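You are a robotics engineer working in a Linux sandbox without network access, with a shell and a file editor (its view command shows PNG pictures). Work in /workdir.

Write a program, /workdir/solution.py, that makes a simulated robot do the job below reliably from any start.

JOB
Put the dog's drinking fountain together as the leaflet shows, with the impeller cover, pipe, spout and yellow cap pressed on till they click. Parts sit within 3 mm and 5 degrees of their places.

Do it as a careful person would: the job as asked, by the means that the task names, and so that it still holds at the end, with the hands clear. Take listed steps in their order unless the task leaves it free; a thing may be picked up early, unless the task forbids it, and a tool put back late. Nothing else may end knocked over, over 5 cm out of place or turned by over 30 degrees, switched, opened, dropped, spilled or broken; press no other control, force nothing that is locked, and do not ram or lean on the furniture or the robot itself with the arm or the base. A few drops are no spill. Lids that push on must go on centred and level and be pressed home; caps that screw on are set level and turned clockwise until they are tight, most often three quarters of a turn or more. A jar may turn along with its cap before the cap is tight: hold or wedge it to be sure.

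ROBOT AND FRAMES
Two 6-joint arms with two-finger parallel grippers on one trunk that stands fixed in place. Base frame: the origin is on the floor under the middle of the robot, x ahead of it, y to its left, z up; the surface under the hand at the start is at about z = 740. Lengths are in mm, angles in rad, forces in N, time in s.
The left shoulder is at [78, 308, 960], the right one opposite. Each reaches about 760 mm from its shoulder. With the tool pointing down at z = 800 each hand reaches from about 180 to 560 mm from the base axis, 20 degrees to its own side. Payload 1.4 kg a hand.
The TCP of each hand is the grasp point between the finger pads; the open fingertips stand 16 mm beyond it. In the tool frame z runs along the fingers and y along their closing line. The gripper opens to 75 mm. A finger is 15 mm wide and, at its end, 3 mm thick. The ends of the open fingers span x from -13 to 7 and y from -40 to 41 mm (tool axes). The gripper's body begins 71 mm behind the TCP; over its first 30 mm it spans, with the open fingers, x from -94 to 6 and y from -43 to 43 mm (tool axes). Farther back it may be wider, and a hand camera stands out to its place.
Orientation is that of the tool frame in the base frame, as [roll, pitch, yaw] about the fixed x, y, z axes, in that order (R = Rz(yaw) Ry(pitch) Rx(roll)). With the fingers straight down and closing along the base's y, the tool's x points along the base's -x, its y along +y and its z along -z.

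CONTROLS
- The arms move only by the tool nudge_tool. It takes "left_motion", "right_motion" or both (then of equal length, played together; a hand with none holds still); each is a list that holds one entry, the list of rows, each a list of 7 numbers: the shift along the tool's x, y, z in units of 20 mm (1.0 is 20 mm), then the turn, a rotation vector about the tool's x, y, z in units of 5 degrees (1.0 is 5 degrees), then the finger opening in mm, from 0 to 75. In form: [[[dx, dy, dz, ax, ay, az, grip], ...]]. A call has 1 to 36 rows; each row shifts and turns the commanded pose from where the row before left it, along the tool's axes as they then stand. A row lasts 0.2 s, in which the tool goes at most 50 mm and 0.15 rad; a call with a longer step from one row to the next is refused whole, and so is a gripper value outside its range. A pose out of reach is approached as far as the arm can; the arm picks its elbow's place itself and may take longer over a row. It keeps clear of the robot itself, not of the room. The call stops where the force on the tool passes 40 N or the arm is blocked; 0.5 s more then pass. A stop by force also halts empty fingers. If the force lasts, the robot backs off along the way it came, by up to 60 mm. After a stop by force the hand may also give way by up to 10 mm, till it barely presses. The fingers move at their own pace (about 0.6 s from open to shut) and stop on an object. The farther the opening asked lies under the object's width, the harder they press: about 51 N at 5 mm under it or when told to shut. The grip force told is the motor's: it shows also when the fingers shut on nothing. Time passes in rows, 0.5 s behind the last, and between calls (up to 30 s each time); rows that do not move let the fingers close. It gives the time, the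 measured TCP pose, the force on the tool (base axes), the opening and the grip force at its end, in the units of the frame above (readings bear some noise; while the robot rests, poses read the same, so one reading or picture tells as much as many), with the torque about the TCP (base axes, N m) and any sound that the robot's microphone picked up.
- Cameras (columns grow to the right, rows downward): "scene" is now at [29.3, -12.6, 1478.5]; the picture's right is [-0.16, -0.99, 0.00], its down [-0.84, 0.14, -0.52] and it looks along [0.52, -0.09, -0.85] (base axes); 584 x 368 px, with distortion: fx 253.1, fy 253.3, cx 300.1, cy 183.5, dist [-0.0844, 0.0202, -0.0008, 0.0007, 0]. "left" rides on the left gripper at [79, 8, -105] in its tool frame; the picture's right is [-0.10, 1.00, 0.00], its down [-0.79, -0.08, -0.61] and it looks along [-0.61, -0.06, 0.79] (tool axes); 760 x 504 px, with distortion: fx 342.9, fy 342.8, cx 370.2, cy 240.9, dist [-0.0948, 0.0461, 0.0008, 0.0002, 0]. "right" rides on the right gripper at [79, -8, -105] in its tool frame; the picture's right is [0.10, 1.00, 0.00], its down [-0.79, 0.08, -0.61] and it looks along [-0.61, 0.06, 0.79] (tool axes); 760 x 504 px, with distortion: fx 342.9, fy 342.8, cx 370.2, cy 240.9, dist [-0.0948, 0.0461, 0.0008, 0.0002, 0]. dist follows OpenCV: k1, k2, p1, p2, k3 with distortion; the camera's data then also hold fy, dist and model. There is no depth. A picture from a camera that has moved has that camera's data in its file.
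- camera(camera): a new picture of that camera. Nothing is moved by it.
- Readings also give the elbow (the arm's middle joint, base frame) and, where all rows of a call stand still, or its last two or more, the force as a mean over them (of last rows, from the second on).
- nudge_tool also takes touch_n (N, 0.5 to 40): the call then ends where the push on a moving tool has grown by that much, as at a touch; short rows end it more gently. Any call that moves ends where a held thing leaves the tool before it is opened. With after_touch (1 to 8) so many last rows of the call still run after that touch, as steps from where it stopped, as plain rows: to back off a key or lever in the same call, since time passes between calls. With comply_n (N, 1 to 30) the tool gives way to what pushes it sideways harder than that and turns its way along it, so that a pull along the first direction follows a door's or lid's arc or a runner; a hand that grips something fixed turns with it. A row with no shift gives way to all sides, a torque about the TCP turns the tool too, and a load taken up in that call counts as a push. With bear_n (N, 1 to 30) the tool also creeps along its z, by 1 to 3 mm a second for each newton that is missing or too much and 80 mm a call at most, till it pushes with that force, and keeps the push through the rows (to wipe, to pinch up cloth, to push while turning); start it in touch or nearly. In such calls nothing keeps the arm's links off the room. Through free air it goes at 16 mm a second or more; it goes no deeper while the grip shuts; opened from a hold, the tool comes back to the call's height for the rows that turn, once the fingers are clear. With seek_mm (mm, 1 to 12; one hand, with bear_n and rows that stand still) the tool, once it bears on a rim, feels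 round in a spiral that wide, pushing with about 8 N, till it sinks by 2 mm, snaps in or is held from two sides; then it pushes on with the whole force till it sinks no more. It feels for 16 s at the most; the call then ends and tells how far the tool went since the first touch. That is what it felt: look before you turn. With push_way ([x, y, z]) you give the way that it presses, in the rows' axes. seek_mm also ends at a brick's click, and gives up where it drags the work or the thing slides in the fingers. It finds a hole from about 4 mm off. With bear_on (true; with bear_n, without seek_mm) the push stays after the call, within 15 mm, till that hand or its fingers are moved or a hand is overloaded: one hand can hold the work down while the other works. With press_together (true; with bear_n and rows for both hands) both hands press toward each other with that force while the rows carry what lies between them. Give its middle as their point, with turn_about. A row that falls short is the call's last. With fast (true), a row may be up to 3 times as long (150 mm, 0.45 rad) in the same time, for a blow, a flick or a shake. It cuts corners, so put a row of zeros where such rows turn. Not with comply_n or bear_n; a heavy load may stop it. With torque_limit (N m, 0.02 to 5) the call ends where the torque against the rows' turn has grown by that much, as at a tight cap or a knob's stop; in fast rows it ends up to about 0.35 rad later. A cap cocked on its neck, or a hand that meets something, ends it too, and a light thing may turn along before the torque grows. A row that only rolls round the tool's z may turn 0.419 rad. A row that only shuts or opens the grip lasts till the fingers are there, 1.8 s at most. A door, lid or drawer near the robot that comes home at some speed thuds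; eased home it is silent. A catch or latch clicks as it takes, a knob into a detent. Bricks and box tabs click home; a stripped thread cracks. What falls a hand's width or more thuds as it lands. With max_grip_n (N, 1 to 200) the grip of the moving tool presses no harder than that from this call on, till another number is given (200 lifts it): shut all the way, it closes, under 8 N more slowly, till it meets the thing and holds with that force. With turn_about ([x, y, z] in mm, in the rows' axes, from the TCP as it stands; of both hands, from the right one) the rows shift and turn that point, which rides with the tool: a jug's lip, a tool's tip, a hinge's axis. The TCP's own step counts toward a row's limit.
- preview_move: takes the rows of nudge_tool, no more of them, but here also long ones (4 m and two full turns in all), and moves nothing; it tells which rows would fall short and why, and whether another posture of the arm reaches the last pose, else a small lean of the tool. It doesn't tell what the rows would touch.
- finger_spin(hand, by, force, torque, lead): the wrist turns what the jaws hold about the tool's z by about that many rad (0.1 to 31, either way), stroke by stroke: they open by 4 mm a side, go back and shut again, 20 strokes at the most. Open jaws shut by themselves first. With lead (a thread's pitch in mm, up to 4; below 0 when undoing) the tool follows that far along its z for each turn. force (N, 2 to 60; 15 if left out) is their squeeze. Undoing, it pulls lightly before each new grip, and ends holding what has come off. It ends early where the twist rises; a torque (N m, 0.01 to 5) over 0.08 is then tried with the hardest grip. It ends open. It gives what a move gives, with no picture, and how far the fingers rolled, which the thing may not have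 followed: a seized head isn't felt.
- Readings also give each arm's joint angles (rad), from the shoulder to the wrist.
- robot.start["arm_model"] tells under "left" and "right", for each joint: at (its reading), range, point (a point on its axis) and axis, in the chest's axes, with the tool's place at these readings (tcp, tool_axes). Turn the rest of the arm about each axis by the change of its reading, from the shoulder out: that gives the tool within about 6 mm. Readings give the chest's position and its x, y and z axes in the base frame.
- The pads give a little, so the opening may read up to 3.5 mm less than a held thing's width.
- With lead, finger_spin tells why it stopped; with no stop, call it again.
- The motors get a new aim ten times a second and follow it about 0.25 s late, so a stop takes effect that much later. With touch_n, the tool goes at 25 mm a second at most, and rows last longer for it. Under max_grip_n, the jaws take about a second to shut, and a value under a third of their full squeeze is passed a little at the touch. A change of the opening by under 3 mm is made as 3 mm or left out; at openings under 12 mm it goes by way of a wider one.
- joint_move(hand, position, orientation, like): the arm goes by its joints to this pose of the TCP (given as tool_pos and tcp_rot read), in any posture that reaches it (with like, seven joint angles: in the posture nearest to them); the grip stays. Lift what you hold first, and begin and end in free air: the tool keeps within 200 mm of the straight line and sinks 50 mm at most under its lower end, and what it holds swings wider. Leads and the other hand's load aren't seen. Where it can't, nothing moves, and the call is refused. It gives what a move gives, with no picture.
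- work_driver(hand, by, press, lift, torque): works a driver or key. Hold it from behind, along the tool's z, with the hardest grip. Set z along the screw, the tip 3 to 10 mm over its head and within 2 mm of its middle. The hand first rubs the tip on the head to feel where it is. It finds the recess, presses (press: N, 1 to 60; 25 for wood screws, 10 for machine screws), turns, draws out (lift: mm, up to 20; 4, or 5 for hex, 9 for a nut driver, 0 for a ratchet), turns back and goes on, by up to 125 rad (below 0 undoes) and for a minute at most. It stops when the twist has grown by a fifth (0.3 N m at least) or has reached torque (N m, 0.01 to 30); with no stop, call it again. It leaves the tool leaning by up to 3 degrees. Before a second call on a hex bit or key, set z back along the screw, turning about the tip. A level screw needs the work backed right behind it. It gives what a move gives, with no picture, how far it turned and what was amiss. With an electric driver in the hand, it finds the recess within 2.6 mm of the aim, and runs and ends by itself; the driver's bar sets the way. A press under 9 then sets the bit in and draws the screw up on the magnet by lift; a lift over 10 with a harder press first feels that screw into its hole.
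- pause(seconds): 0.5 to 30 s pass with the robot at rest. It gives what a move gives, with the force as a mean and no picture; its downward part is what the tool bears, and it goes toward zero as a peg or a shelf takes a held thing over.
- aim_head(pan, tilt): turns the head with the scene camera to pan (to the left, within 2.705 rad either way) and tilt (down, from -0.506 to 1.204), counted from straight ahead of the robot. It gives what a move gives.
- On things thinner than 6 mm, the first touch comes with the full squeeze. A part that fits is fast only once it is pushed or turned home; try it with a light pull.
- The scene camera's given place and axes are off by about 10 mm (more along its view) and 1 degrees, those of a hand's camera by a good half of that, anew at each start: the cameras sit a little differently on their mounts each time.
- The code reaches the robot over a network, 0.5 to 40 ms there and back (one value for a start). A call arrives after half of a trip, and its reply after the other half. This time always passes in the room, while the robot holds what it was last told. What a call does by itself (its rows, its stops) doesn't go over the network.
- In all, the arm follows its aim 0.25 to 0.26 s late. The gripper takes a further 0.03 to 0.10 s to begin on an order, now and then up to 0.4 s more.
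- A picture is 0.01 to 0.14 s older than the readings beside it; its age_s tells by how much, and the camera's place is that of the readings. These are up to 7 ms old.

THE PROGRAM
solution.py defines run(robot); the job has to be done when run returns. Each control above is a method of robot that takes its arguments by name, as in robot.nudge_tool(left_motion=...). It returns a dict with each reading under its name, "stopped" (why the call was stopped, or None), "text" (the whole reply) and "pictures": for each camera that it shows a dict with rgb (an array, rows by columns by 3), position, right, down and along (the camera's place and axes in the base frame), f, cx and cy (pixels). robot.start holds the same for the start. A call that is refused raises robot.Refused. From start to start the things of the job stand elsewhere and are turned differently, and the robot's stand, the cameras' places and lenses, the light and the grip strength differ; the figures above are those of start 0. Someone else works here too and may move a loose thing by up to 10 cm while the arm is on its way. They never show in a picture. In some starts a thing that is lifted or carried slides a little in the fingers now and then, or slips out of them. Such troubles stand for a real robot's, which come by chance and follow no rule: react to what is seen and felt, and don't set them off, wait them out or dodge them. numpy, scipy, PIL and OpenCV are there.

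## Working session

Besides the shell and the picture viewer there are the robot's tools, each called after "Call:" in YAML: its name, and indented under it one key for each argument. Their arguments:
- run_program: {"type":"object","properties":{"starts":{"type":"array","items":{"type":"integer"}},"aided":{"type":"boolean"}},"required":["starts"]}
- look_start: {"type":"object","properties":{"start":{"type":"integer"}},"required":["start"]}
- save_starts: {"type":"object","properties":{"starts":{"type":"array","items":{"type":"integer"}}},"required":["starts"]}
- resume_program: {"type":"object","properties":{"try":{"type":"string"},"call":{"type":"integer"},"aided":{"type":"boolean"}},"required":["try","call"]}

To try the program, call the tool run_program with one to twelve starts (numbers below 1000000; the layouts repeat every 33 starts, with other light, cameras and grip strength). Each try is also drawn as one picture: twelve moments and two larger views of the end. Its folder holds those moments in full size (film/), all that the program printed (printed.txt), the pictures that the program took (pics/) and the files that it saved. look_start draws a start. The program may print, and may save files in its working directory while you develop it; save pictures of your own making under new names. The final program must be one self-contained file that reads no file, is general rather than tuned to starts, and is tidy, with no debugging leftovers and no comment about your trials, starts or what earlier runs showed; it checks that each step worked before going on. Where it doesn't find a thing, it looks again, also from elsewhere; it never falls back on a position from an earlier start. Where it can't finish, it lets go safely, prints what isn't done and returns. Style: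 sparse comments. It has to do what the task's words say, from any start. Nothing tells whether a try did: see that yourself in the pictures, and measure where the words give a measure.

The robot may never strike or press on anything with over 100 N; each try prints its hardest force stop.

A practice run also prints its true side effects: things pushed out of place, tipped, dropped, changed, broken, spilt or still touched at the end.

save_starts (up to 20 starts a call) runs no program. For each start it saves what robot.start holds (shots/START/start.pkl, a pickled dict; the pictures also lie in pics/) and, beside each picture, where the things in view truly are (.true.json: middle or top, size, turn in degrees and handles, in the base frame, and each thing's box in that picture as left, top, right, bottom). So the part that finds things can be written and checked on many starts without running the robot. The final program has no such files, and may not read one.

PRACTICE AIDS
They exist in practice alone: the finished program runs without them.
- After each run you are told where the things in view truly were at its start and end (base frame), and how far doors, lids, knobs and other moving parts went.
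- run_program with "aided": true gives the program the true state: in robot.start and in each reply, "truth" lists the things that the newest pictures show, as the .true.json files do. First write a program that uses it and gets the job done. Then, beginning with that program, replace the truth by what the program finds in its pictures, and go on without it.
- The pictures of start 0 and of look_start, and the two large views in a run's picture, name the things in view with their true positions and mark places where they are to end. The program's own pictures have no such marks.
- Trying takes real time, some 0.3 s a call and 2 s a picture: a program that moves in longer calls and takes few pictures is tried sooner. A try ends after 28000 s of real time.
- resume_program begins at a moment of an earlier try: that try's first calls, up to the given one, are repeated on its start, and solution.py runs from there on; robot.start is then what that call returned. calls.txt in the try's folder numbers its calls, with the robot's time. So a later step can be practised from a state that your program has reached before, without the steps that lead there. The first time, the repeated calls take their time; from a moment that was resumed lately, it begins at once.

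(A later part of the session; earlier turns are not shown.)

```bash
cd /workdir; cat src/g_plan.py; cat src/d_arm.py
```

```text
# ---------------------------------------------------------------- planning

class Step:
    """How a part goes on: onto which host, how high on it, over what stroke, and how hard it is held and pushed.

    top is the radius and height at which fingertips can press on it; short is how far above its seat it is let go."""

    def __init__(self, host, height, stroke, force, push, top, clicks=False, short=0.):
        self.host, self.height, self.stroke, self.force, self.push = host, height, stroke, force, push
        self.top, self.clicks, self.short = top, clicks, short
        self.tight = push > 7


STEPS = {
    MOTOR: Step(BASIN, 8., 9, 40, 17, (15.5, 23.7)),
    IMPELLER: Step(MOTOR, 10., 18, 20, 12, (3, 28)),
    COVER: Step(MOTOR, 24.3, 7, 50, 17, (9.5, 19), clicks=True),
    RING: Step(COVER, -.5, 19, 8, 7, (21, 24), short=12.),
    PIPE: Step(COVER, 19., 12, 50, 17, (5.8, 77), clicks=True),
    PLATE: Step(BASIN, 66., 62, 50, 7, (19, 3.8)),
    FILTER: Step(PLATE, 3.8, 6, 25, 12, (16, 18)),
    DISH: Step(BASIN, 86., 42, 50, 7, (22, 8.2)),
    SPOUT: Step(PIPE, 64.7, 12, 50, 17, (9, 19.8), clicks=True),
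    CAP: Step(SPOUT, 20., 8, 50, 17, (3, 16), clicks=True),
}


class Move:
    """One pick and one set-down: the hand, its pose on the part, and the spot unless it is the part's seat."""

    def __init__(self, cost=np.inf, hand=None, grasp=None, spot=None):
        self.cost, self.hand, self.grasp, self.spot = cost, hand, grasp, spot

    def __lt__(self, other):
        return self.cost < other.cost


class Planner:
    SPINS = np.array([turn(2, a) for a in np.arange(24) * np.pi / 12])
    LEANS = np.array([0, 7, 14, 21, 28, 35, 42, 49, -10, -20, -30]) * DEG
    ODD_LEANS = np.outer([42, 49, 56, 63, 75, 90, 105, 120, 135, 143, 151], [1, -1]).ravel() * DEG
    RELAY = 1.2

    def __init__(self, scene):
        self.scene = scene

    @staticmethod
    def opening(shape, gap):
        return min(2 * (shape.grip[0] + gap), 75)

    @staticmethod
    def grasp(shape, lean, depth=None):
        """The tool's pose on a part, leaning by so much from its axis, with the pads on its band."""
        _, low, high = shape.grip
        R = turn(1, -lean)[:3, :3] @ DOWN
        depth = depth or min((high - low) / 2, 8)
        tips = [R[2] @ [x, 0, depth] for x in (-6, 7)]
        z = low - min(tips) if abs(lean) < 65 * DEG else min((low + high) / 2, shape.height - 3.5 - max(tips))
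        return frame(R, UP * z + R @ [0, 0, depth - TIP])

    def clearance(self, T, width, skip=None):
        """By how much the hand keeps its least margins at T, and by how much it misses comfortable ones."""
        points = hand_points(round(width))
        X = app(T, points)
        gap = np.minimum(X[:, 2] - TABLE, 25)
        if self.scene.leaflet is not None:
            gap = np.minimum(gap, LEAFLET.distance(app(inv(self.scene.leaflet), X)) - 9)
        for body in self.scene.bodies():
            near = norm(X - body.centre) < body.shape.reach + 15
            near &= X[:, 2] < body.centre[2] + min(body.shape.reach, 60) + 15
            if body is not skip and near.any():
                gap[near] = np.minimum(gap[near], body.shape.distance(app(inv(body.T), X[near])))
        far = norm(points - [0, 0, TIP]).clip(0, 130)
        return (gap - 1.2 - .03 * far).min(), (1 + .1 * far - gap).max().clip(0)

    def best(self, hand, T, grasp, width, rise, skip=None):
        """The cheapest turn of a grasp about the axis of a part at T: cost and grasp."""
        tool = self.scene.tools[hand]
        held = skip is not None and skip.parent is tool
        grasps = turn(2, np.arctan2(T[2, 1], T[2, 0])) @ self.SPINS @ grasp
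        poses = T @ grasps
        q, room = tool.joints(poses)
        room = np.minimum(room, tool.joints(shift(0, 0, rise) @ poses)[1] + .02)
        costs = 8 * (.16 - room).clip(0) + 1.2 * abs(q[:, 4] - np.pi / 2) + .2 * abs(q[:, 5]) ** 2 + abs(poses[:, 2, 1])
        costs[(room < .04 - .025 * held) | (poses[:, 2, 2] > -.5)] = np.inf
        found = np.inf, None
        for k in np.argsort(costs):
            if costs[k] >= found[0]:
                break
            clear, tight = self.clearance(poses[k], width, skip)
            cost = costs[k] + .12 * tight + 2 * max(-clear, 0)
            if cost < found[0] and clear > -1.5 - 2 * held:
                found = cost, grasps[k]
        return found

    def host(self, part):
        return next(body for body in self.scene.bodies() if body.shape is STEPS[part.shape].host)

    def seat(self, part):
        """Where the part belongs."""
        host, x = self.host(part), 0.
        if part.shape is FILTER:
            taken = [other.local[0, 3] for other in self.scene.parts if other.parent is host and other is not part]
            x = -np.sign(taken[0]) * SEAT_OFFSET if taken else SEAT_OFFSET
        return aligned(host.T @ shift(x, 0, STEPS[part.shape].height))

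    def setting(self, hand, part, spot, grasp):
        """Cost and grasp for setting a part down on a spot, or on its seat."""
        step = STEPS[part.shape]
        T, rise = (shift(0, 0, step.short) @ self.seat(part), step.stroke + 14) if spot is None else (spot, 25)
        cost, turned = self.best(hand, T, grasp, self.opening(part.shape, 4), rise, part)
        return cost + 1.5 * (spot is None and step.clicks) * (np.pi - tilt(grasp)), turned

    def leg(self, part, grasps, goals, known):
        """The best move from where the part is to one of the goals (cost, spot); known keeps each grasp's best goal."""
        best = Move()
        for k, (cost, hand, grasp) in enumerate(grasps):
            cost += .4 * part.tried[hand, round(grasp[2, 2], 2)]
            if cost < best.cost and goals:
                taking, turned = self.best(hand, part.T, grasp, self.opening(part.shape, 6), 35)
                if cost + taking < best.cost:
                    if k not in known:
                        known[k] = min(Move(extra + self.setting(hand, part, spot, grasp)[0], spot=spot)
                                       for extra, spot in goals)
                    best = min(best, Move(cost + taking + known[k].cost, hand, turned, known[k].spot))
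        return best

    def first_leg(self, part, grasps, goals, stops):
        """The first move toward a goal: straight there, or by a stop (how it will rest, and goals that lead there)."""
        known, here, between_goals = {}, part.local, []
        direct = self.leg(part, grasps, goals, known)
        if direct.cost < self.RELAY + .4:
            return direct
        for part.local, ways in stops:
            rest = self.RELAY + self.leg(part, grasps, goals, known).cost
            between_goals += [(rest + extra, spot) for extra, spot in ways if rest < direct.cost]
        part.local = here
        return min(direct, self.leg(part, grasps, between_goals, {}))

    def spots(self, part, reach):
        """Free level places, best first, for arms that each want it within some reach."""
        scene, radius = self.scene, part.shape.radius
        xy = scene.GRID[::3, ::3][scene.firm[::3, ::3]]
        ring = part.shape.drum()[:16, :2] / radius
        floor, inner = scene.floor(xy), scene.floor(xy[:, None] + ring * (min(radius, 30) + 10))
        level = (inner == floor[:, None]).all(1) & (scene.floor(xy[:, None] + ring * (radius + 8)).max(1) == floor)
        room = np.min([norm(xy - other.centre[:2]) - other.shape.radius - radius for other in scene.bodies()
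                       if other is not part and other.shape is not BOARD], 0)
        cost = (60 - room).clip(0) * .6 + .01 * norm(xy - scene.basin.T[:2, 3])
        for hand, (near, far) in reach.items():
            distance = norm(xy - scene.tools[hand].chain.base)
            cost += (distance - far).clip(0) + (near - distance).clip(0)
        cost[~level | (room < 14)] = np.inf
        while np.isfinite(cost).any():
            yield xy[cost.argmin()]
            cost[norm(xy - xy[cost.argmin()]) < 45] = np.inf

    def plan(self, part):
        """The next move for a loose part: to its seat, to where the other arm reaches, or more upright."""
        if tilt(part.T) > 40 * DEG:
            return self.righting(part)
        shape = part.shape
        grasps = [(max(lean, -1.5 * lean), hand, self.grasp(shape, lean)) for hand in HANDS for lean in self.LEANS]
        spots = [shape.resting(xy, self.scene.floor(xy))
                 for xy in islice(self.spots(part, {hand: (250, 440) for hand in HANDS}), 5)]
        return self.first_leg(part, grasps, [(0, None)], [(spot, [(0, spot)]) for spot in spots])

    def tamping(self, part):
        """The hand, and its pose on an upright part, that presses on it best with the fingertips."""
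        (radius, height), moves = STEPS[part.shape].top, []
        for lean in self.LEANS:
            R = turn(1, -lean)[:3, :3] @ DOWN
            touch = frame(R, UP * height - R @ [.5 - np.clip(60 * R[2, 0], -6.5, 6.5), 0, TIP])
            for hand in HANDS:
                cost, turned = self.best(hand, aligned(part.T), touch, 2 * radius, 20, part)
                moves.append(Move(cost + 3 * abs(lean), hand, turned))
        return min(moves)

    def nearest(self, part):
        return min(HANDS, key=lambda hand: norm(part.T[:2, 3] - self.scene.tools[hand].chain.base))

    def refuge(self, hand, part):
        """A spot on which the hand can set its load down, upright or else as it hangs."""
        for R in (np.eye(3), part.T[:3, :3]):
            for xy in islice(self.spots(part, {hand: (280, 420)}), 8):
                spot = part.shape.resting(xy, self.scene.floor(xy), R)
                if self.setting(hand, part, spot, inv(part.local))[1] is not None:
                    return spot
        raise Trouble('there is no room to set it down')

    def righting(self, part):
        """A move that sets a fallen part upright, or lays it so that the next can; let go askew, it tips further."""
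        shape, hand, profile = part.shape, self.nearest(part), part.shape.lathes[0].a
        grasps = [(cost, hand, self.grasp(shape, lean, depth))
                  for cost, depth in ((0, 4.5), (1, 1.5)) for lean in self.ODD_LEANS]
        places, yaws = list(islice(self.spots(part, {hand: (330, 410)}), 3)), np.arange(12) * np.pi / 6
        slack = .5 * np.arctan2(profile[profile[:, 1] < 1, 0].max(), shape.height / 2)

        def spot(xy, yaw, angle):
            return shape.resting(xy, self.scene.floor(xy), (turn(2, yaw) @ turn(1, angle))[:3, :3])
        goals = [(f, spot(xy, yaw, f * slack)) for xy in places for f in (0, .5, 1) for yaw in yaws[:12 if f else 1]]
        stops = [(spot(xy, yaw, shape.lying), [(f, spot(xy, yaw, shape.lying + f * 20 * DEG)) for f in (0, .5, 1)])
                 for xy in places[:2] for yaw in yaws]
        return self.first_leg(part, grasps, goals, stops)

    def raised(self, hand, T, z):
        """Joint angles that put the hand about over T at height z, drawn in or out as far as need be."""
        tool = self.scene.tools[hand]
        inward = unit(np.r_[tool.chain.base - T[:2, 3], 0])
        q, room = tool.joints(np.array([shift(*(inward * d + UP * (z - T[2, 3]))) @ T
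                                        for d in sorted(range(-63, 140, 7), key=abs)]))
        free = np.flatnonzero(room > .02)
        q = q[free[0] if len(free) else room.argmax()]
        return q.clip(tool.chain.limits[:, 0] + .02, tool.chain.limits[:, 1] - .02)

    def route(self, hand, T, load=None):
        """Joint angles that lead over everything on the table, to above T."""
        tool, bodies = self.scene.tools[hand], self.scene.bodies()
        top = max([TABLE + 92] + [app(body.T, body.shape.drum())[:, 2].max() for body in bodies
                                  if body.shape is not BOARD and body is not load])
        points = np.vstack([hand_points(75), *([app(load.local, load.shape.drum())] if load else [])])
        z = top + 28 - min((points @ pose[2, :3]).min() for pose in (tool.T, T))
        first, last = self.raised(hand, tool.T, max(z, tool.T[2, 3])), self.raised(hand, T, max(z, T[2, 3]))
        path = list(np.linspace(first, last, 2 + int(abs(last - first)[1:3].max() / .3)))
        for i, q in enumerate(path[1:-1], 1):
            pose = tool.truly(q)
            path[i] = self.raised(hand, pose, max(pose[2, 3], top + 28 - (points @ pose[2, :3]).min()))
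        return path


# ---------------------------------------------------------------- arms

class Trouble(Exception):
    """A step did not work."""


class Arm:
    """Moves one arm through joint angles, leading each joint by the lag it has shown."""
    GIVE = np.array([1., 2., .6, .6, 2., 1.])
    STIFFNESS = np.array([80., 80., 80., 16., 11., 10.]) * 1000

    def __init__(self, link, hand):
        self.link, self.hand = link, hand
        self.chain = Chain(link.robot.start, hand)
        self.aim, self.synced = self.q, False
        self.grip = 75.
        self.sag = np.zeros(6)
        self.friction = np.array([.003, .007, .005, .006, .004, .004])

    def read(self, name):
        return np.array(self.link.reading[f'{self.hand}_{name}'], float)

    @property
    def pose(self):
        return frame(Rotation.from_euler('xyz', self.read('tcp_rot')).as_matrix(), self.read('tool_pos'))

    @property
    def q(self):
        return self.chain.ik(self.pose)[0]

    @property
    def width(self):
        return float(self.read('width'))

    def split(self, a, b, step):
        """Joint angles from a to b, so close together that the tool goes at most a step between them."""
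        n = int(abs(b - a).max() * 200 / step) + 1
        while True:
            aims = np.linspace(a, b, n + 1)
            poses = [self.chain.fk(q) for q in aims]
            d = np.array([between(A, B) for A, B in zip(poses, poses[1:])])
            longest = max(norm(d[:, :3]).max(), norm(d[:, 3:]).max() * 330)
            if longest <= step:
                return list(aims[1:])
            n = int(n * longest / step) + 1

    def send(self, aims, step, **options):
        aims = [q for a, b in zip([self.aim, *aims], aims) for q in self.split(a, b, step)]
        for i in range(0, len(aims), 36):
            poses = [self.chain.fk(q) for q in (self.aim, *aims[i:i + 36])]
            steps = [inv(a) @ b for a, b in zip(poses, poses[1:])]
            rows = [[*map(float, s[:3, 3] / 20), *map(float, rotvec(s[:3, :3]) / (5 * DEG)), self.grip] for s in steps]
            reply = self.link.call('nudge_tool', **{self.hand + '_motion': [rows]}, **options)
            self.aim = aims[i:i + 36][-1]
            if reply['stopped'] or 'out of reach' in reply['text']:
                self.aim, self.synced = self.q + self.sag, False
                raise Trouble(reply['stopped'] or 'it is out of reach')

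    def sync(self):
        """Makes the commanded pose known, which it isn't at first and after a stop."""
        T = self.chain.fk(self.aim)
        with suppress(Trouble):
            self.link.call('joint_move', hand=self.hand, position=T[:3, 3].tolist(),
                           orientation=Rotation.from_matrix(T[:3, :3]).as_euler('xyz').tolist(),
                           like=self.read('joint angles').tolist())
            self.synced = True

    def lag(self, travel):
        return self.sag + np.clip(self.GIVE * travel, -self.friction, self.friction)

    def move(self, path, step=36., free=True):
        aims, travel = [], 0
        for a, b in zip([self.q, *path], path):
            travel = b - a + np.where(travel * (b - a) > 0, travel, 0)
            aims.append(b + self.lag(travel))
        self.send(aims, step)
        if free:
            q = self.q
            travel = travel + q - path[-1]
            miss = self.aim - q - self.lag(travel)
            self.learn_stops(q, miss)
            if abs(miss).max() > .08:
                self.aim = q + self.sag
                self.sync()
                raise Trouble('the arm was held up')
            self.synced &= abs(miss).max() < .04
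            sense = np.sign(travel) * (abs(self.GIVE * travel) > self.friction)
            self.friction = np.clip(self.friction + 0.08 * sense * np.clip(miss, -.01, .01), .001, .025)
            self.sag = np.clip(self.sag + 0.45 * miss, -.06, .06)

    def learn_stops(self, q, miss):
        """A joint that stays behind near the end of its range has met its stop there."""
        stuck = (miss[:, None] * [-1, 1] > .045) & (abs(q[:, None] - self.chain.limits) < .2)
        self.chain.limits = np.where(stuck, q[:, None], self.chain.limits)

    def push(self, q, force):
        """Leans the aim so that the tool, held at q, pushes with this force."""
        self.send([q + self.sag + force @ self.chain.jacobian(q)[:3] / self.STIFFNESS], 9)

    def relax(self):
        self.send([self.q + self.sag], 20)

    def fingers(self, width, force=50):
        self.grip = float(np.clip(width, 0, 75))
        with suppress(Trouble):
            return self.send([self.aim], 1, max_grip_n=force)
        self.send([self.aim], 1, max_grip_n=force)


class Link:
    """The robot and its latest readings."""

    def __init__(self, robot):
        self.robot, self.reading, self.snaps = robot, robot.start, 0

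    def call(self, control, **arguments):
        try:
            reply = getattr(self.robot, control)(**arguments)
        except self.robot.Refused as refusal:
            raise Trouble(str(refusal)) from None
        self.snaps += any(sound in str(reply.get('heard')) for sound in ('snap', 'click'))
        if control != 'camera':
            self.reading = reply
        return reply

    def picture(self, hand):
        return self.call('camera', camera=hand)['pictures'][hand]
```

```bash
cd /workdir; cat src/f_scene.py; cat src/e_world.py
```

```text
class Shot:
    """A hand camera's picture with the readings beside it."""

    def __init__(self, hand, picture, q, width):
        self.hand, self.picture, self.q, self.width = hand, picture, q, width


class Scene:
    """What is known of the table, and the ways to learn it from pictures."""
    CELL = 4.
    CORNER = np.array([200., -760.])
    GRID = CORNER + CELL * np.indices((140, 350)).transpose(1, 2, 0)

    def __init__(self, arms, pictures):
        self.tracker = Tracker()
        self.tools, self.cameras, self.white = {}, {}, {}
        for hand, arm in arms.items():
            view = View(pictures[hand])
            view.T = inv(arm.pose) @ view.T
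            fit = Fit(view, Fingers(arm.width), np.eye(4), doubt(np.eye(4), 5, 5, .01, .01, view.T[:3, 3]))
            tool = self.tools[hand] = Tool(self.tracker, arm.chain, arm.q)
            T = tool.T @ inv(fit.T) @ view.T
            self.cameras[hand] = Body(self.tracker)
            self.cameras[hand].put(T, doubt(T, .3, .6, .005, .003, tool.T[:3, 3]), tool)
        self.basin, self.boards = Body(self.tracker, BASIN), []
        self.parts = [Body(self.tracker, shape) for shape in
                      (MOTOR, IMPELLER, COVER, RING, PIPE, PLATE, FILTER, FILTER, DISH, SPOUT, CAP)]
        self.firm = self.leaflet = None

    def bodies(self):
        return [body for body in (self.basin, *self.boards, *self.parts) if body.local is not None]

    def floor(self, xy):
        z = np.full(np.shape(xy)[:-1], TABLE)
        for board in self.boards:
            z[(abs((xy - board.T[:2, 3]) @ board.T[:2, :2]) < BOARD.half).all(-1)] = TABLE + BOARD.height
        if self.basin.local is not None:
            decks = [8.] + [DECKS[part.shape] for part in self.parts if part.seated and part.shape in DECKS]
            z[norm(xy - self.basin.T[:2, 3]) < BASIN.radius] = TABLE + max(decks)
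        return z

    def in_basin(self, part):
        return norm(part.centre[:2] - self.basin.T[:2, 3]) < BASIN.radius

    def view(self, shot):
        view, tool = View(shot.picture, self.white[shot.hand]), self.tools[shot.hand]
        tool.moved(shot.q)
        view.T, view.hand, view.width = self.cameras[shot.hand].T, shot.hand, shot.width
        view.cover(app(tool.T, hand_blocks(shot.width)[:-2]), 3)
        return view

    def fit(self, view, body, T, prior):
        in_front, shapes = None, [body.shape]
        if body.parent is self.tools[view.hand]:
            back = inv(body.parent.T)
            if body.shape.soft:
                shapes = [Squashed(body.shape, inv(back @ T), min((view.width + pad) / (2 * body.shape.radius), 1))
                          for pad in (0, 1.2, 2.4)]

            def in_front(X):
                X = app(back, X)
                return (X[:, 0] > 7) | (abs(X[:, 1]) < view.width / 2 - 1.5)
        others = [other for other in self.bodies() if other is not body and other.shape is not BOARD]
        by_colour = .25 if body.parent and body.shape in (MOTOR, IMPELLER, COVER, PIPE) else .6
        fits = [Fit(view, shape, T, prior, others, in_front, by_colour) for shape in shapes]
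        return max(fits, key=lambda fit: fit.score)

    def looseness(self, body):
        """How a body moves when it moves unnoticed."""
        if body.shape in (BASIN, BOARD):
            return doubt(body.T, 4, .05, .001, .02 * (body.shape is BOARD) + .001)
        spin = .05 if body.shape is PLATE else .001
        if body.home:
            return doubt(body.T, .3, .3, .003, spin)
        if body.seated:
            return doubt(body.T, 1, 3, .03, spin)
        if body.parent:
            return doubt(body.T, 1.5, 4, .08, spin, body.parent.T[:3, 3])
        return doubt(body.T, 4, 1.5, .06, spin)

    def observe(self, view, bodies=None):
        """Fits the bodies that the view should show, and counts it against those that it doesn't."""
        camera = self.cameras[view.hand]
        for body in self.bodies() if bodies is None else bodies:
            view.T = camera.T
            if not view.faces(body.centre, body.shape.reach):
                continue
            T, loose = body.apparent(camera)[0], self.looseness(body)
            prior = body.covariance(camera) + doubt(T, .4, .4, .3 / body.shape.reach)
            fit = self.fit(view, body, T, prior + .02 * loose)
            if fit.count < 16 or fit.share < .2:
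                continue
            if fit.score < .8 * max(body.seen, .5):
                fit = max(fit, self.fit(view, body, T, prior + loose), key=lambda f: f.score - .05 * (f is not fit))
            if fit.score > body.shape.likely or fit.support > .5 and fit.range < 200:
                body.absorb(fit, camera, loose)
            elif fit.share > .5 or body is self.basin and fit.count > 80:
                body.missed += 1
        view.T = camera.T

    def recapture(self, part, view, *falls):
        """Looks for a held or seated part that may have slid or tipped."""
        middle, camera = shift(*part.shape.middle), self.cameras[view.hand]
        turns = [(a, b) for b in (0, .22, .45) for a in np.arange(8 if b else 1) * np.pi / 4]
        best = part.shape.sure if part.missed else part.seen + .04, None
        for z in (0, -9, 9, *falls):
            for a, b in turns:
                tipped = middle @ turn(2, a) @ turn(1, b) @ turn(2, -a) @ inv(middle)
                T = shift(0, 0, z) @ part.apparent(camera)[0] @ tipped
                fit = self.fit(view, part, T, doubt(T, 2.5, 3.5, .07, pivot=app(T, part.shape.middle)))
                if fit.score - .1 * b > best[0] and fit.share > .3:
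                    best = fit.score - .1 * b, fit.T
        if best[1] is not None:
            part.put(best[1], doubt(best[1], 2, 3, .05), part.parent)
            self.observe(view, [part])

    def paint(self, shots, colours, z):
        """Maps over the table of how much these colours show at height z."""
        X = np.dstack([self.GRID, np.full(self.GRID.shape[:2], z)])
        total, count = 0, .3
        for shot in shots:
            view = self.view(shot)
            if 'sky' not in colours:
                view.cover(app(self.basin.T, BASIN.drum())[None], 1)
            i, shown = view.index(view.project(X))[0], view.shows(X)
            weight = shown * (400 / norm(X - view.T[:3, 3])) ** 2
            total = total + weight * np.array([view.maps[CHANNEL[colour]].ravel()[i] / 255 for colour in colours])
            count = count + weight
        return total / count

    def balance(self, shots):
        """Takes each camera's white from the bright part of the table."""
        X = np.dstack([self.GRID, np.full(self.GRID.shape[:2], TABLE)])[30:110:2, 60:-60:2].reshape(-1, 3)
        for hand in HANDS:
            views = [View(shot.picture) for shot in shots if shot.hand == hand]
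            rgb = np.vstack([view.image.reshape(-1, 3)[view.index(view.project(X[view.shows(X)]))[0]]
                             for view in views])
            low, high = np.percentile(rgb.min(1), [65, 92])
            self.white[hand] = np.median(rgb[(rgb.min(1) >= low) & (rgb.min(1) <= high)], 0)

    def find_basin(self, shots):
        sky = ndimage.gaussian_filter(self.paint(shots, ['sky'], TABLE + 50)[0], 45 / self.CELL)
        T = BASIN.resting(self.GRID[np.unravel_index(sky.argmax(), sky.shape)], TABLE)
        self.basin.put(T, doubt(T, 25, .05, .001))
        self.basin.seen = 0.
        for shot in sorted(shots, key=lambda shot: -Outline(self.view(shot), BASIN, T).count):
            self.observe(self.view(shot), [self.basin])
        return self.basin.seen > BASIN.likely

    def follow_basin(self, view):
        """Searches round about for a basin that is not where it was."""
        T = self.basin.T
        fits = [self.fit(view, self.basin, shift(x, y, 0) @ T, doubt(T, 20, .5, .003))
                for x in range(-90, 91, 45) for y in range(-90, 91, 45)]
        fit = max(fits, key=lambda fit: fit.score * (fit.count > 60))
        if fit.score > BASIN.sure and fit.count > 60:
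            self.basin.put(BASIN.resting(fit.T[:2, 3], TABLE, T[:3, :3]), doubt(T, 4, .05, .001))
            self.observe(view)

    def find_boards(self, shots):
        wood, bare = self.paint(shots, ['wood', 'table'], TABLE + BOARD.height / 2)
        around, yaws, scores = self.CELL * (np.indices((101, 101)).T - 50)[..., ::-1], np.arange(-90, 90, 3) * DEG, []
        for yaw in yaws:
            out = (abs(around @ turn(2, yaw)[:2, :2]) - BOARD.half).max(-1)
            kernel = np.clip(-out / 4, -1, 1) * np.where(abs(out) < 20, 1, .2 * (out < 0))
            scores.append(cv2.filter2D(wood, -1, kernel / kernel.clip(0).sum(), borderType=cv2.BORDER_CONSTANT))
        scores = np.array(scores)
        while scores.max() > .3:
            k, i, j = np.unravel_index(scores.argmax(), scores.shape)
            scores[:, norm(self.GRID - self.GRID[i, j]) < 240] = 0
            T = shift(*self.GRID[i, j], TABLE) @ turn(2, yaws[k])
            self.boards.append(Body(self.tracker, BOARD))
            self.boards[-1].put(T, doubt(T, 4, .05, .001, .03))
        covered = (self.floor(self.GRID) > TABLE) | (norm(self.GRID - self.basin.T[:2, 3]) < 125)
        labels = ndimage.label(ndimage.binary_erosion((bare > .6) | ndimage.binary_dilation(covered, iterations=4),
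                                                      iterations=9))[0]
        self.firm = np.isin(labels, labels[covered & (labels > 0)]) & (self.GRID[..., 0] < self.basin.T[0, 3] + 60)
        for shot in shots:
            self.observe(self.view(shot))

    def find_leaflet(self, shots):
        start = shift(*self.basin.T[:3, 3])
        behind = start @ shift(170, 0, 0)
        views = sorted(map(self.view, shots), key=lambda view: -Outline(view, LEAFLET, behind).count)[:3]
        best = .3
        for x in range(110, 270, 40):
            for y in range(-120, 121, 60):
                T, scores = start @ shift(x, y, 0), []
                for view, spread in zip(views, (22, 5, 5)):
                    fit = Fit(view, LEAFLET, T, doubt(T, spread, 1, .01, .04), [self.basin])
                    T = fit.T
                    scores.append(fit.score)
                    if fit.score < .7 * best:
                        break
                if sum(scores) / 3 > best:
                    best, self.leaflet = sum(scores) / 3, aligned(shift(0, 0, TABLE - T[2, 3]) @ T)

    def sweep(self, view, shape, R, wanted):
        """How well the view shows the shape, turned by R, resting on each half cell that is wanted."""
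        scores = np.zeros([2 * n for n in wanted.shape], np.float32)
        offsets = self.CELL / 2 * np.indices((20, 20)).reshape(2, -1).T
        colours = list({channel for channel in shape.lathes[0].paint if channel})
        for i, j in np.argwhere(wanted.reshape(-1, 10, wanted.shape[1] // 10, 10).any((1, 3))) * 10:
            xy = self.GRID[i, j] + offsets
            places, middle = np.c_[xy, self.floor(xy)], np.r_[xy.mean(0), TABLE + 5]
            pixels = view.index(view.project(places + shape.middle))[0][view.shows(places + shape.middle)]
            if norm(middle - view.T[:3, 3]) > 680 or not len(pixels) or \
                    min(view.maps[channel].ravel()[pixels].max() for channel in colours) < 90:
                continue
            line = Outline(view, shape, shape.resting(middle[:2], middle[2], R), in_front=lambda X: True)
            if line.share > .5:
                keep = np.random.default_rng(0).permutation(len(line.X))[:90]
                edges, paint = line.match(view.project(np.float32(line.X[keep] + (places - middle)[:, None])), keep)
                scores[2 * i:2 * i + 20, 2 * j:2 * j + 20] = (edges * (.15 + paint)).reshape(20, 20)
        return ndimage.maximum_filter(scores, 5)

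    def attitudes(self, shape, odd):
        """Turns in which the shape may rest on a level surface: upright, or else the odd ones."""
        if not odd:
            return [np.eye(3)]
        lying = [(turn(2, yaw) @ turn(1, shape.lying))[:3, :3] for yaw in np.arange(12) * np.pi / 6]
        return lying * (shape not in (PLATE, DISH)) + [DOWN] * (shape not in (PIPE, RING))

    def guesses(self, shape, xy, odd):
        """Poses with covariances that a part near xy may have, also where it rides on a board's edge."""
        found, spin = [], .2 if shape is PLATE else .001
        for R in self.attitudes(shape, odd):
            lying = abs(R[2, 2]) < .5
            for yaw in np.arange(6) * np.pi / 6 if shape is PLATE else [0]:
                T = shape.resting(xy, self.floor(xy), R @ turn(2, yaw)[:3, :3])
                along, lean = (3, .17) if lying else (1.5, min(.04, 1 / shape.radius))
                found.append((T, doubt(T, 3, along, lean, spin, app(T, shape.middle))))
                for board in self.boards * (not lying):
                    local = (xy - board.T[:2, 3]) @ board.T[:2, :2]
                    out = abs(local) - BOARD.half
                    if -7 < out.max() < shape.radius - 3:
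                        way = unit(board.T[:3, :2] @ (np.sign(local) * np.clip(out - out.max() + 6, 0, 6)))
                        angle = np.arcsin(min(BOARD.height / (shape.radius + max(out.max(), 2)), .6))
                        T = shape.resting(xy, TABLE, rod(np.cross(UP, way) * angle) @ T[:3, :3])
                        found.append((T, doubt(T, 3, 2, angle / 3, spin, app(T, shape.middle))))
        return found

    def judge(self, part, xy, views, odd):
        """The best of those poses by the views that show the place best: score, pose, covariance."""
        X = np.r_[xy, TABLE + 15] + 15 * np.vstack([np.eye(3), -np.eye(3)])
        hidden = [BASIN.hides(app(inv(self.basin.T), view.T[:3, 3]), app(inv(self.basin.T), X), 1) for view in views]
        quality = [(view.shows(X) & ~h).mean() ** 2 / norm(X[0] - view.T[:3, 3]) for view, h in zip(views, hidden)]
        views = [views[i] for i in np.argsort(quality)[::-1][:3] if quality[i] > .45 * max(quality)]
        usual = [Outline(view, part.shape, part.shape.resting(xy, self.floor(xy))).total for view in views]
        best = 0, None, None
        for T, prior in self.guesses(part.shape, xy, odd):
            scores, spread = [], prior
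            for view, total in zip(views, usual):
                fit = self.fit(view, part, T, spread)
                richness = min(((fit.total + 3) / (total + 3)) ** .7, 1.1)
                scores.append(fit.score * richness * min(fit.share / .5, 1) - .004 * fit.surprise - .04 * odd)
                if np.mean(scores) < .75 * best[0]:
                    break
                if fit.score:
                    T = fit.T
                    spread = np.linalg.inv(np.linalg.inv(spread) + fit.information / 6) + doubt(T, 1.5, 1.5, .01)
            if scores and np.mean(scores) > best[0]:
                best = np.mean(scores), T, prior
        return best

    def settle(self, part, view, least=0.):
        """Decides by a near view how a loose part rests, searching round about if it has moved; tells if it is seen."""
        xy, tracked = part.centre[:2], 0 if part.missed else part.seen
        if tracked and self.in_basin(part):
            return True
        score, T, prior = max((self.judge(part, xy, [view], odd) for odd in (False, True)), key=lambda found: found[0])
        if max(score, tracked) < part.shape.sure:
            if not self.find(part, [view], norm(self.GRID - xy) < 150, max(least, tracked)):
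                return tracked > 0
        elif part.missed or score > (tracked + .02 if tilt(part.T) < 40 * DEG else .6 * tracked) \
                and T[:3, 2] @ part.T[:3, 2] < np.cos(8 * DEG if tilt(part.T) < 40 * DEG else 30 * DEG):
            part.put(T, prior)
        else:
            return True
        self.observe(view, [part])
        return True

    def free(self, part):
        """Cells in which no other thing stands; the basin counts as open once the part has been carried."""
        cells = np.ones(self.GRID.shape[:2], bool)
        if self.leaflet is not None:
            local = (self.GRID - self.leaflet[:2, 3]) @ self.leaflet[:2, :2]
            cells = (local[..., 0] < 0) | (abs(local[..., 1]) > 215 + local[..., 0])
        for other in self.bodies():
            if other is not part and other.shape is not BOARD and other.parent is None:
                distance = norm(self.GRID - other.centre[:2])
                cells &= (distance > other.shape.radius + .4 * part.shape.radius) | \
                    (other is self.basin and part.carried) & (distance < 88 - .4 * part.shape.radius)
        return cells

    def find(self, part, views, wanted, least=0.):
        """Searches these views for a loose part among the wanted cells."""
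        wanted, least, best = wanted & self.free(part), max(least, part.shape.likely), (0, None, None)
        fine = wanted.repeat(2, 0).repeat(2, 1)
        for odd in (False, True):
            turns = self.attitudes(part.shape, odd)[::-2]
            scores = np.max([np.sort([self.sweep(view, part.shape, R, wanted) for view in views], 0)[-3:].mean(0)
                             for R in turns], 0)
            scores = ndimage.gaussian_filter(scores, 1) * fine
            top = scores.max()
            for _ in range(4):
                i, j = np.unravel_index(scores.argmax(), scores.shape)
                if scores[i, j] <= .7 * top:
                    break
                xy = self.CORNER + self.CELL / 2 * np.array([i, j])
                for trial in (False, True):
                    score, T, prior = self.judge(part, xy, views, trial)
                    score += .3 * (scores[i, j] - top)
                    best = max(best, (score, T, prior), key=lambda found: found[0])
                    if score > part.shape.sure + .1:
                        break
                scores[max(i - 10, 0):i + 11, max(j - 10, 0):j + 11] = 0
            if best[0] > part.shape.sure:
                break
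        if best[0] > least:
            part.put(*best[1:])
            part.seen = best[0]
        return best[0] > least

    def near_boards(self, margin):
        out = [(abs((self.GRID - board.T[:2, 3]) @ board.T[:2, :2]) - BOARD.half).max(-1) for board in self.boards]
        return np.min(out, 0) < margin if len(out) == 2 else np.ones(self.GRID.shape[:2], bool)

    def survey(self, shots, parts, margin):
        views = [self.view(shot) for shot in shots]
        order = (RING, SPOUT, CAP, FILTER, DISH, PLATE, MOTOR, COVER, IMPELLER, PIPE)
        for part in sorted(parts, key=lambda part: order.index(part.shape)):
            self.find(part, views, self.near_boards(margin / 2 if part.shape is PIPE else margin))
        doubtful = [part for part in parts if part.local is None or part.seen < part.shape.sure]
        for shot in shots:
            self.observe(self.view(shot))
        return doubtful


# ---------------------------------------------------------------- where things are

TABLE = 740.


def doubt(T, sideways, along, lean, spin=.001, pivot=None):
    """Covariance of a pose, by spreads across and along its z; the turns are about the pivot."""
    R = block_diag(T[:3, :3], T[:3, :3])
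    A = lever(T[:3, 3] - pivot) @ R if pivot is not None else R
    return A @ np.diag([sideways, sideways, along, lean, lean, spin]) ** 2 @ A.T


class Tracker:
    """One Kalman filter over the errors of the arms, the cameras and the things."""

    def __init__(self):
        self.P, self.nodes = np.zeros((0, 0)), []

    def add(self, node, prior):
        node.slot = slice(len(self.P), len(self.P) + len(prior))
        self.P = block_diag(self.P, prior)
        self.nodes.append(node)

    def fade(self, slot, keep, fresh):
        self.P[slot] *= keep
        self.P[:, slot] *= keep
        self.P[slot, slot] += fresh

    def update(self, H, information, pull):
        PH = self.P @ H.T
        K = PH @ np.linalg.inv(np.eye(len(H)) + information @ H @ PH)
        self.P -= K @ information @ PH.T
        self.P = (self.P + self.P.T) / 2
        for node in self.nodes:
            node.correct(K[node.slot] @ pull)


class Tool:
    """Where a hand truly is: its readings, corrected by joint offsets, a shift and a drifting rest."""
    OFFSETS = np.array([.45, .4, .4, 2, 1.5, 2.4]) * DEG
    DRIFT = np.array([.8, .8, .8, .33 * DEG, .33 * DEG, .17 * DEG])

    def __init__(self, tracker, chain, q):
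        self.tracker, self.chain, self.q = tracker, chain, q
        self.rest = chain.ik(pointing([400, chain.base[1], TABLE + 60], 0, 0))[0]
        self.x = np.zeros(15)
        tracker.add(self, np.diag(np.r_[self.OFFSETS, 2, 2, 4, self.DRIFT]) ** 2)
        self.correct(0)

    def correct(self, dx):
        self.x += dx
        offsets = self.x[:6]
        self.extra = self.x[9:].copy()
        self.extra[:3] += self.x[6:9] + (self.chain.fk(self.rest) - self.chain.fk(self.rest + offsets))[:3, 3]
        self.T = self.truly(self.q)
        self.G = np.hstack([self.chain.jacobian(self.q + offsets), np.eye(6, 3), np.eye(6)])
        self.G[:3, :6] -= self.chain.jacobian(self.rest + offsets)[:3]

    def truly(self, q):
        return nudged(self.chain.fk(q + self.x[:6]), self.extra)

    def moved(self, q):
        d = between(self.chain.fk(self.q), self.chain.fk(q))
        keep = np.exp(-(norm(d[:3]) + 200 * norm(d[3:]) + 2) / 300)
        self.tracker.fade(slice(self.slot.stop - 6, self.slot.stop), keep, (1 - keep ** 2) * np.diag(self.DRIFT) ** 2)
        self.q = q
        self.x[9:] *= keep
        self.correct(0)

    def sensitivity(self):
        G = np.zeros((6, len(self.tracker.P)))
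        G[:, self.slot] = self.G
        return G

    def joints(self, T):
        """Readings at which the hand truly stands at T (one or many), and the room left in the joints."""
        T = T.copy()
        T[..., :3, :3] = rod(-self.extra[3:]) @ T[..., :3, :3]
        T[..., :3, 3] -= self.extra[:3]
        return self.chain.ik(T, self.x[:6])


class Body:
    """A thing or a camera, placed in the room or on a parent. The seventh error is that of its apparent size."""

    def __init__(self, tracker, shape=None):
        self.tracker, self.shape = tracker, shape
        self.parent, self.local, self.size = None, None, 0.
        self.seen, self.missed = 0., 0
        self.carried = self.home = False
        self.tried = Counter()
        tracker.add(self, np.diag([0] * 6 + [.002 + .1 / shape.reach if shape else 0]) ** 2)
        self.place = slice(self.slot.start, self.slot.stop - 1)

    @property
    def T(self):
        return self.parent.T @ self.local if self.parent else self.local

    @property
    def centre(self):
        return app(self.T, self.shape.middle)

    @property
    def seated(self):
        return isinstance(self.parent, Body)

    def axes(self):
        R = self.parent.T[:3, :3] if self.parent else np.eye(3)
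        return block_diag(R, R)

    def put(self, T, prior, parent=None):
        self.parent, self.local, self.missed = parent, inv(parent.T) @ T if parent else T, 0
        self.loosen(prior, 0.)

    def loosen(self, prior, keep=1.):
        self.tracker.fade(self.place, keep, self.axes().T @ prior @ self.axes())

    def correct(self, dx):
        self.size += dx[6]
        if self.local is not None:
            self.local = nudged(self.local, dx[:6])

    def sensitivity(self):
        G = np.zeros((6, len(self.tracker.P)))
        G[:, self.place] = self.axes()
        return G + lever(self.T[:3, 3] - self.parent.T[:3, 3]) @ self.parent.sensitivity() if self.parent else G

    def against(self, other):
        """How the errors move this body as seen from the other."""
        return self.sensitivity() - lever(self.T[:3, 3] - other.T[:3, 3]) @ other.sensitivity()

    def covariance(self, other):
        H = self.against(other)
        return H @ self.tracker.P @ H.T

    def tie(self, T, spread):
        """Takes in that the body's parent holds it at T."""
        information = np.linalg.inv(spread)
        self.tracker.update(self.against(self.parent), information, information @ between(self.T, T))
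        self.home = True

    def apparent(self, camera):
        """The pose in which it should appear to the camera, and how that depends on the errors."""
        H, ray = self.against(camera), self.centre - camera.T[:3, 3]
        H[:3, self.slot.stop - 1] = ray
        return shift(*self.size * ray) @ self.T, H

    def absorb(self, fit, camera, loose):
        """Takes a fit in. If it is too far from what was expected, the body has moved by about loose."""
        guess, H = self.apparent(camera)
        L = lever(guess[:3, 3] - self.centre)
        along = np.outer(fit.ray, fit.ray)
        floor = L @ block_diag((.05 + .0007 * fit.range) ** 2 * np.eye(3) + (.003 * fit.range) ** 2 * along,
                               (.003 + .15 / self.shape.reach) ** 2 * np.eye(3)) @ L.T
        soften = np.linalg.inv(np.eye(6) + fit.information @ floor)
        information = soften @ fit.information
        pull = soften @ (fit.pull + fit.information @ between(guess, fit.T))
        S = H @ self.tracker.P @ H.T
        move = S @ np.linalg.solve(np.eye(6) + information @ S, pull)
        surprise = move @ np.linalg.solve(S + 1e-3 * floor, move)
        if surprise > 16:
            self.loosen(loose * min(surprise / 60, 1))
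        self.tracker.update(H, information, pull)
        self.seen, self.missed = fit.score, 0
        return surprise
```

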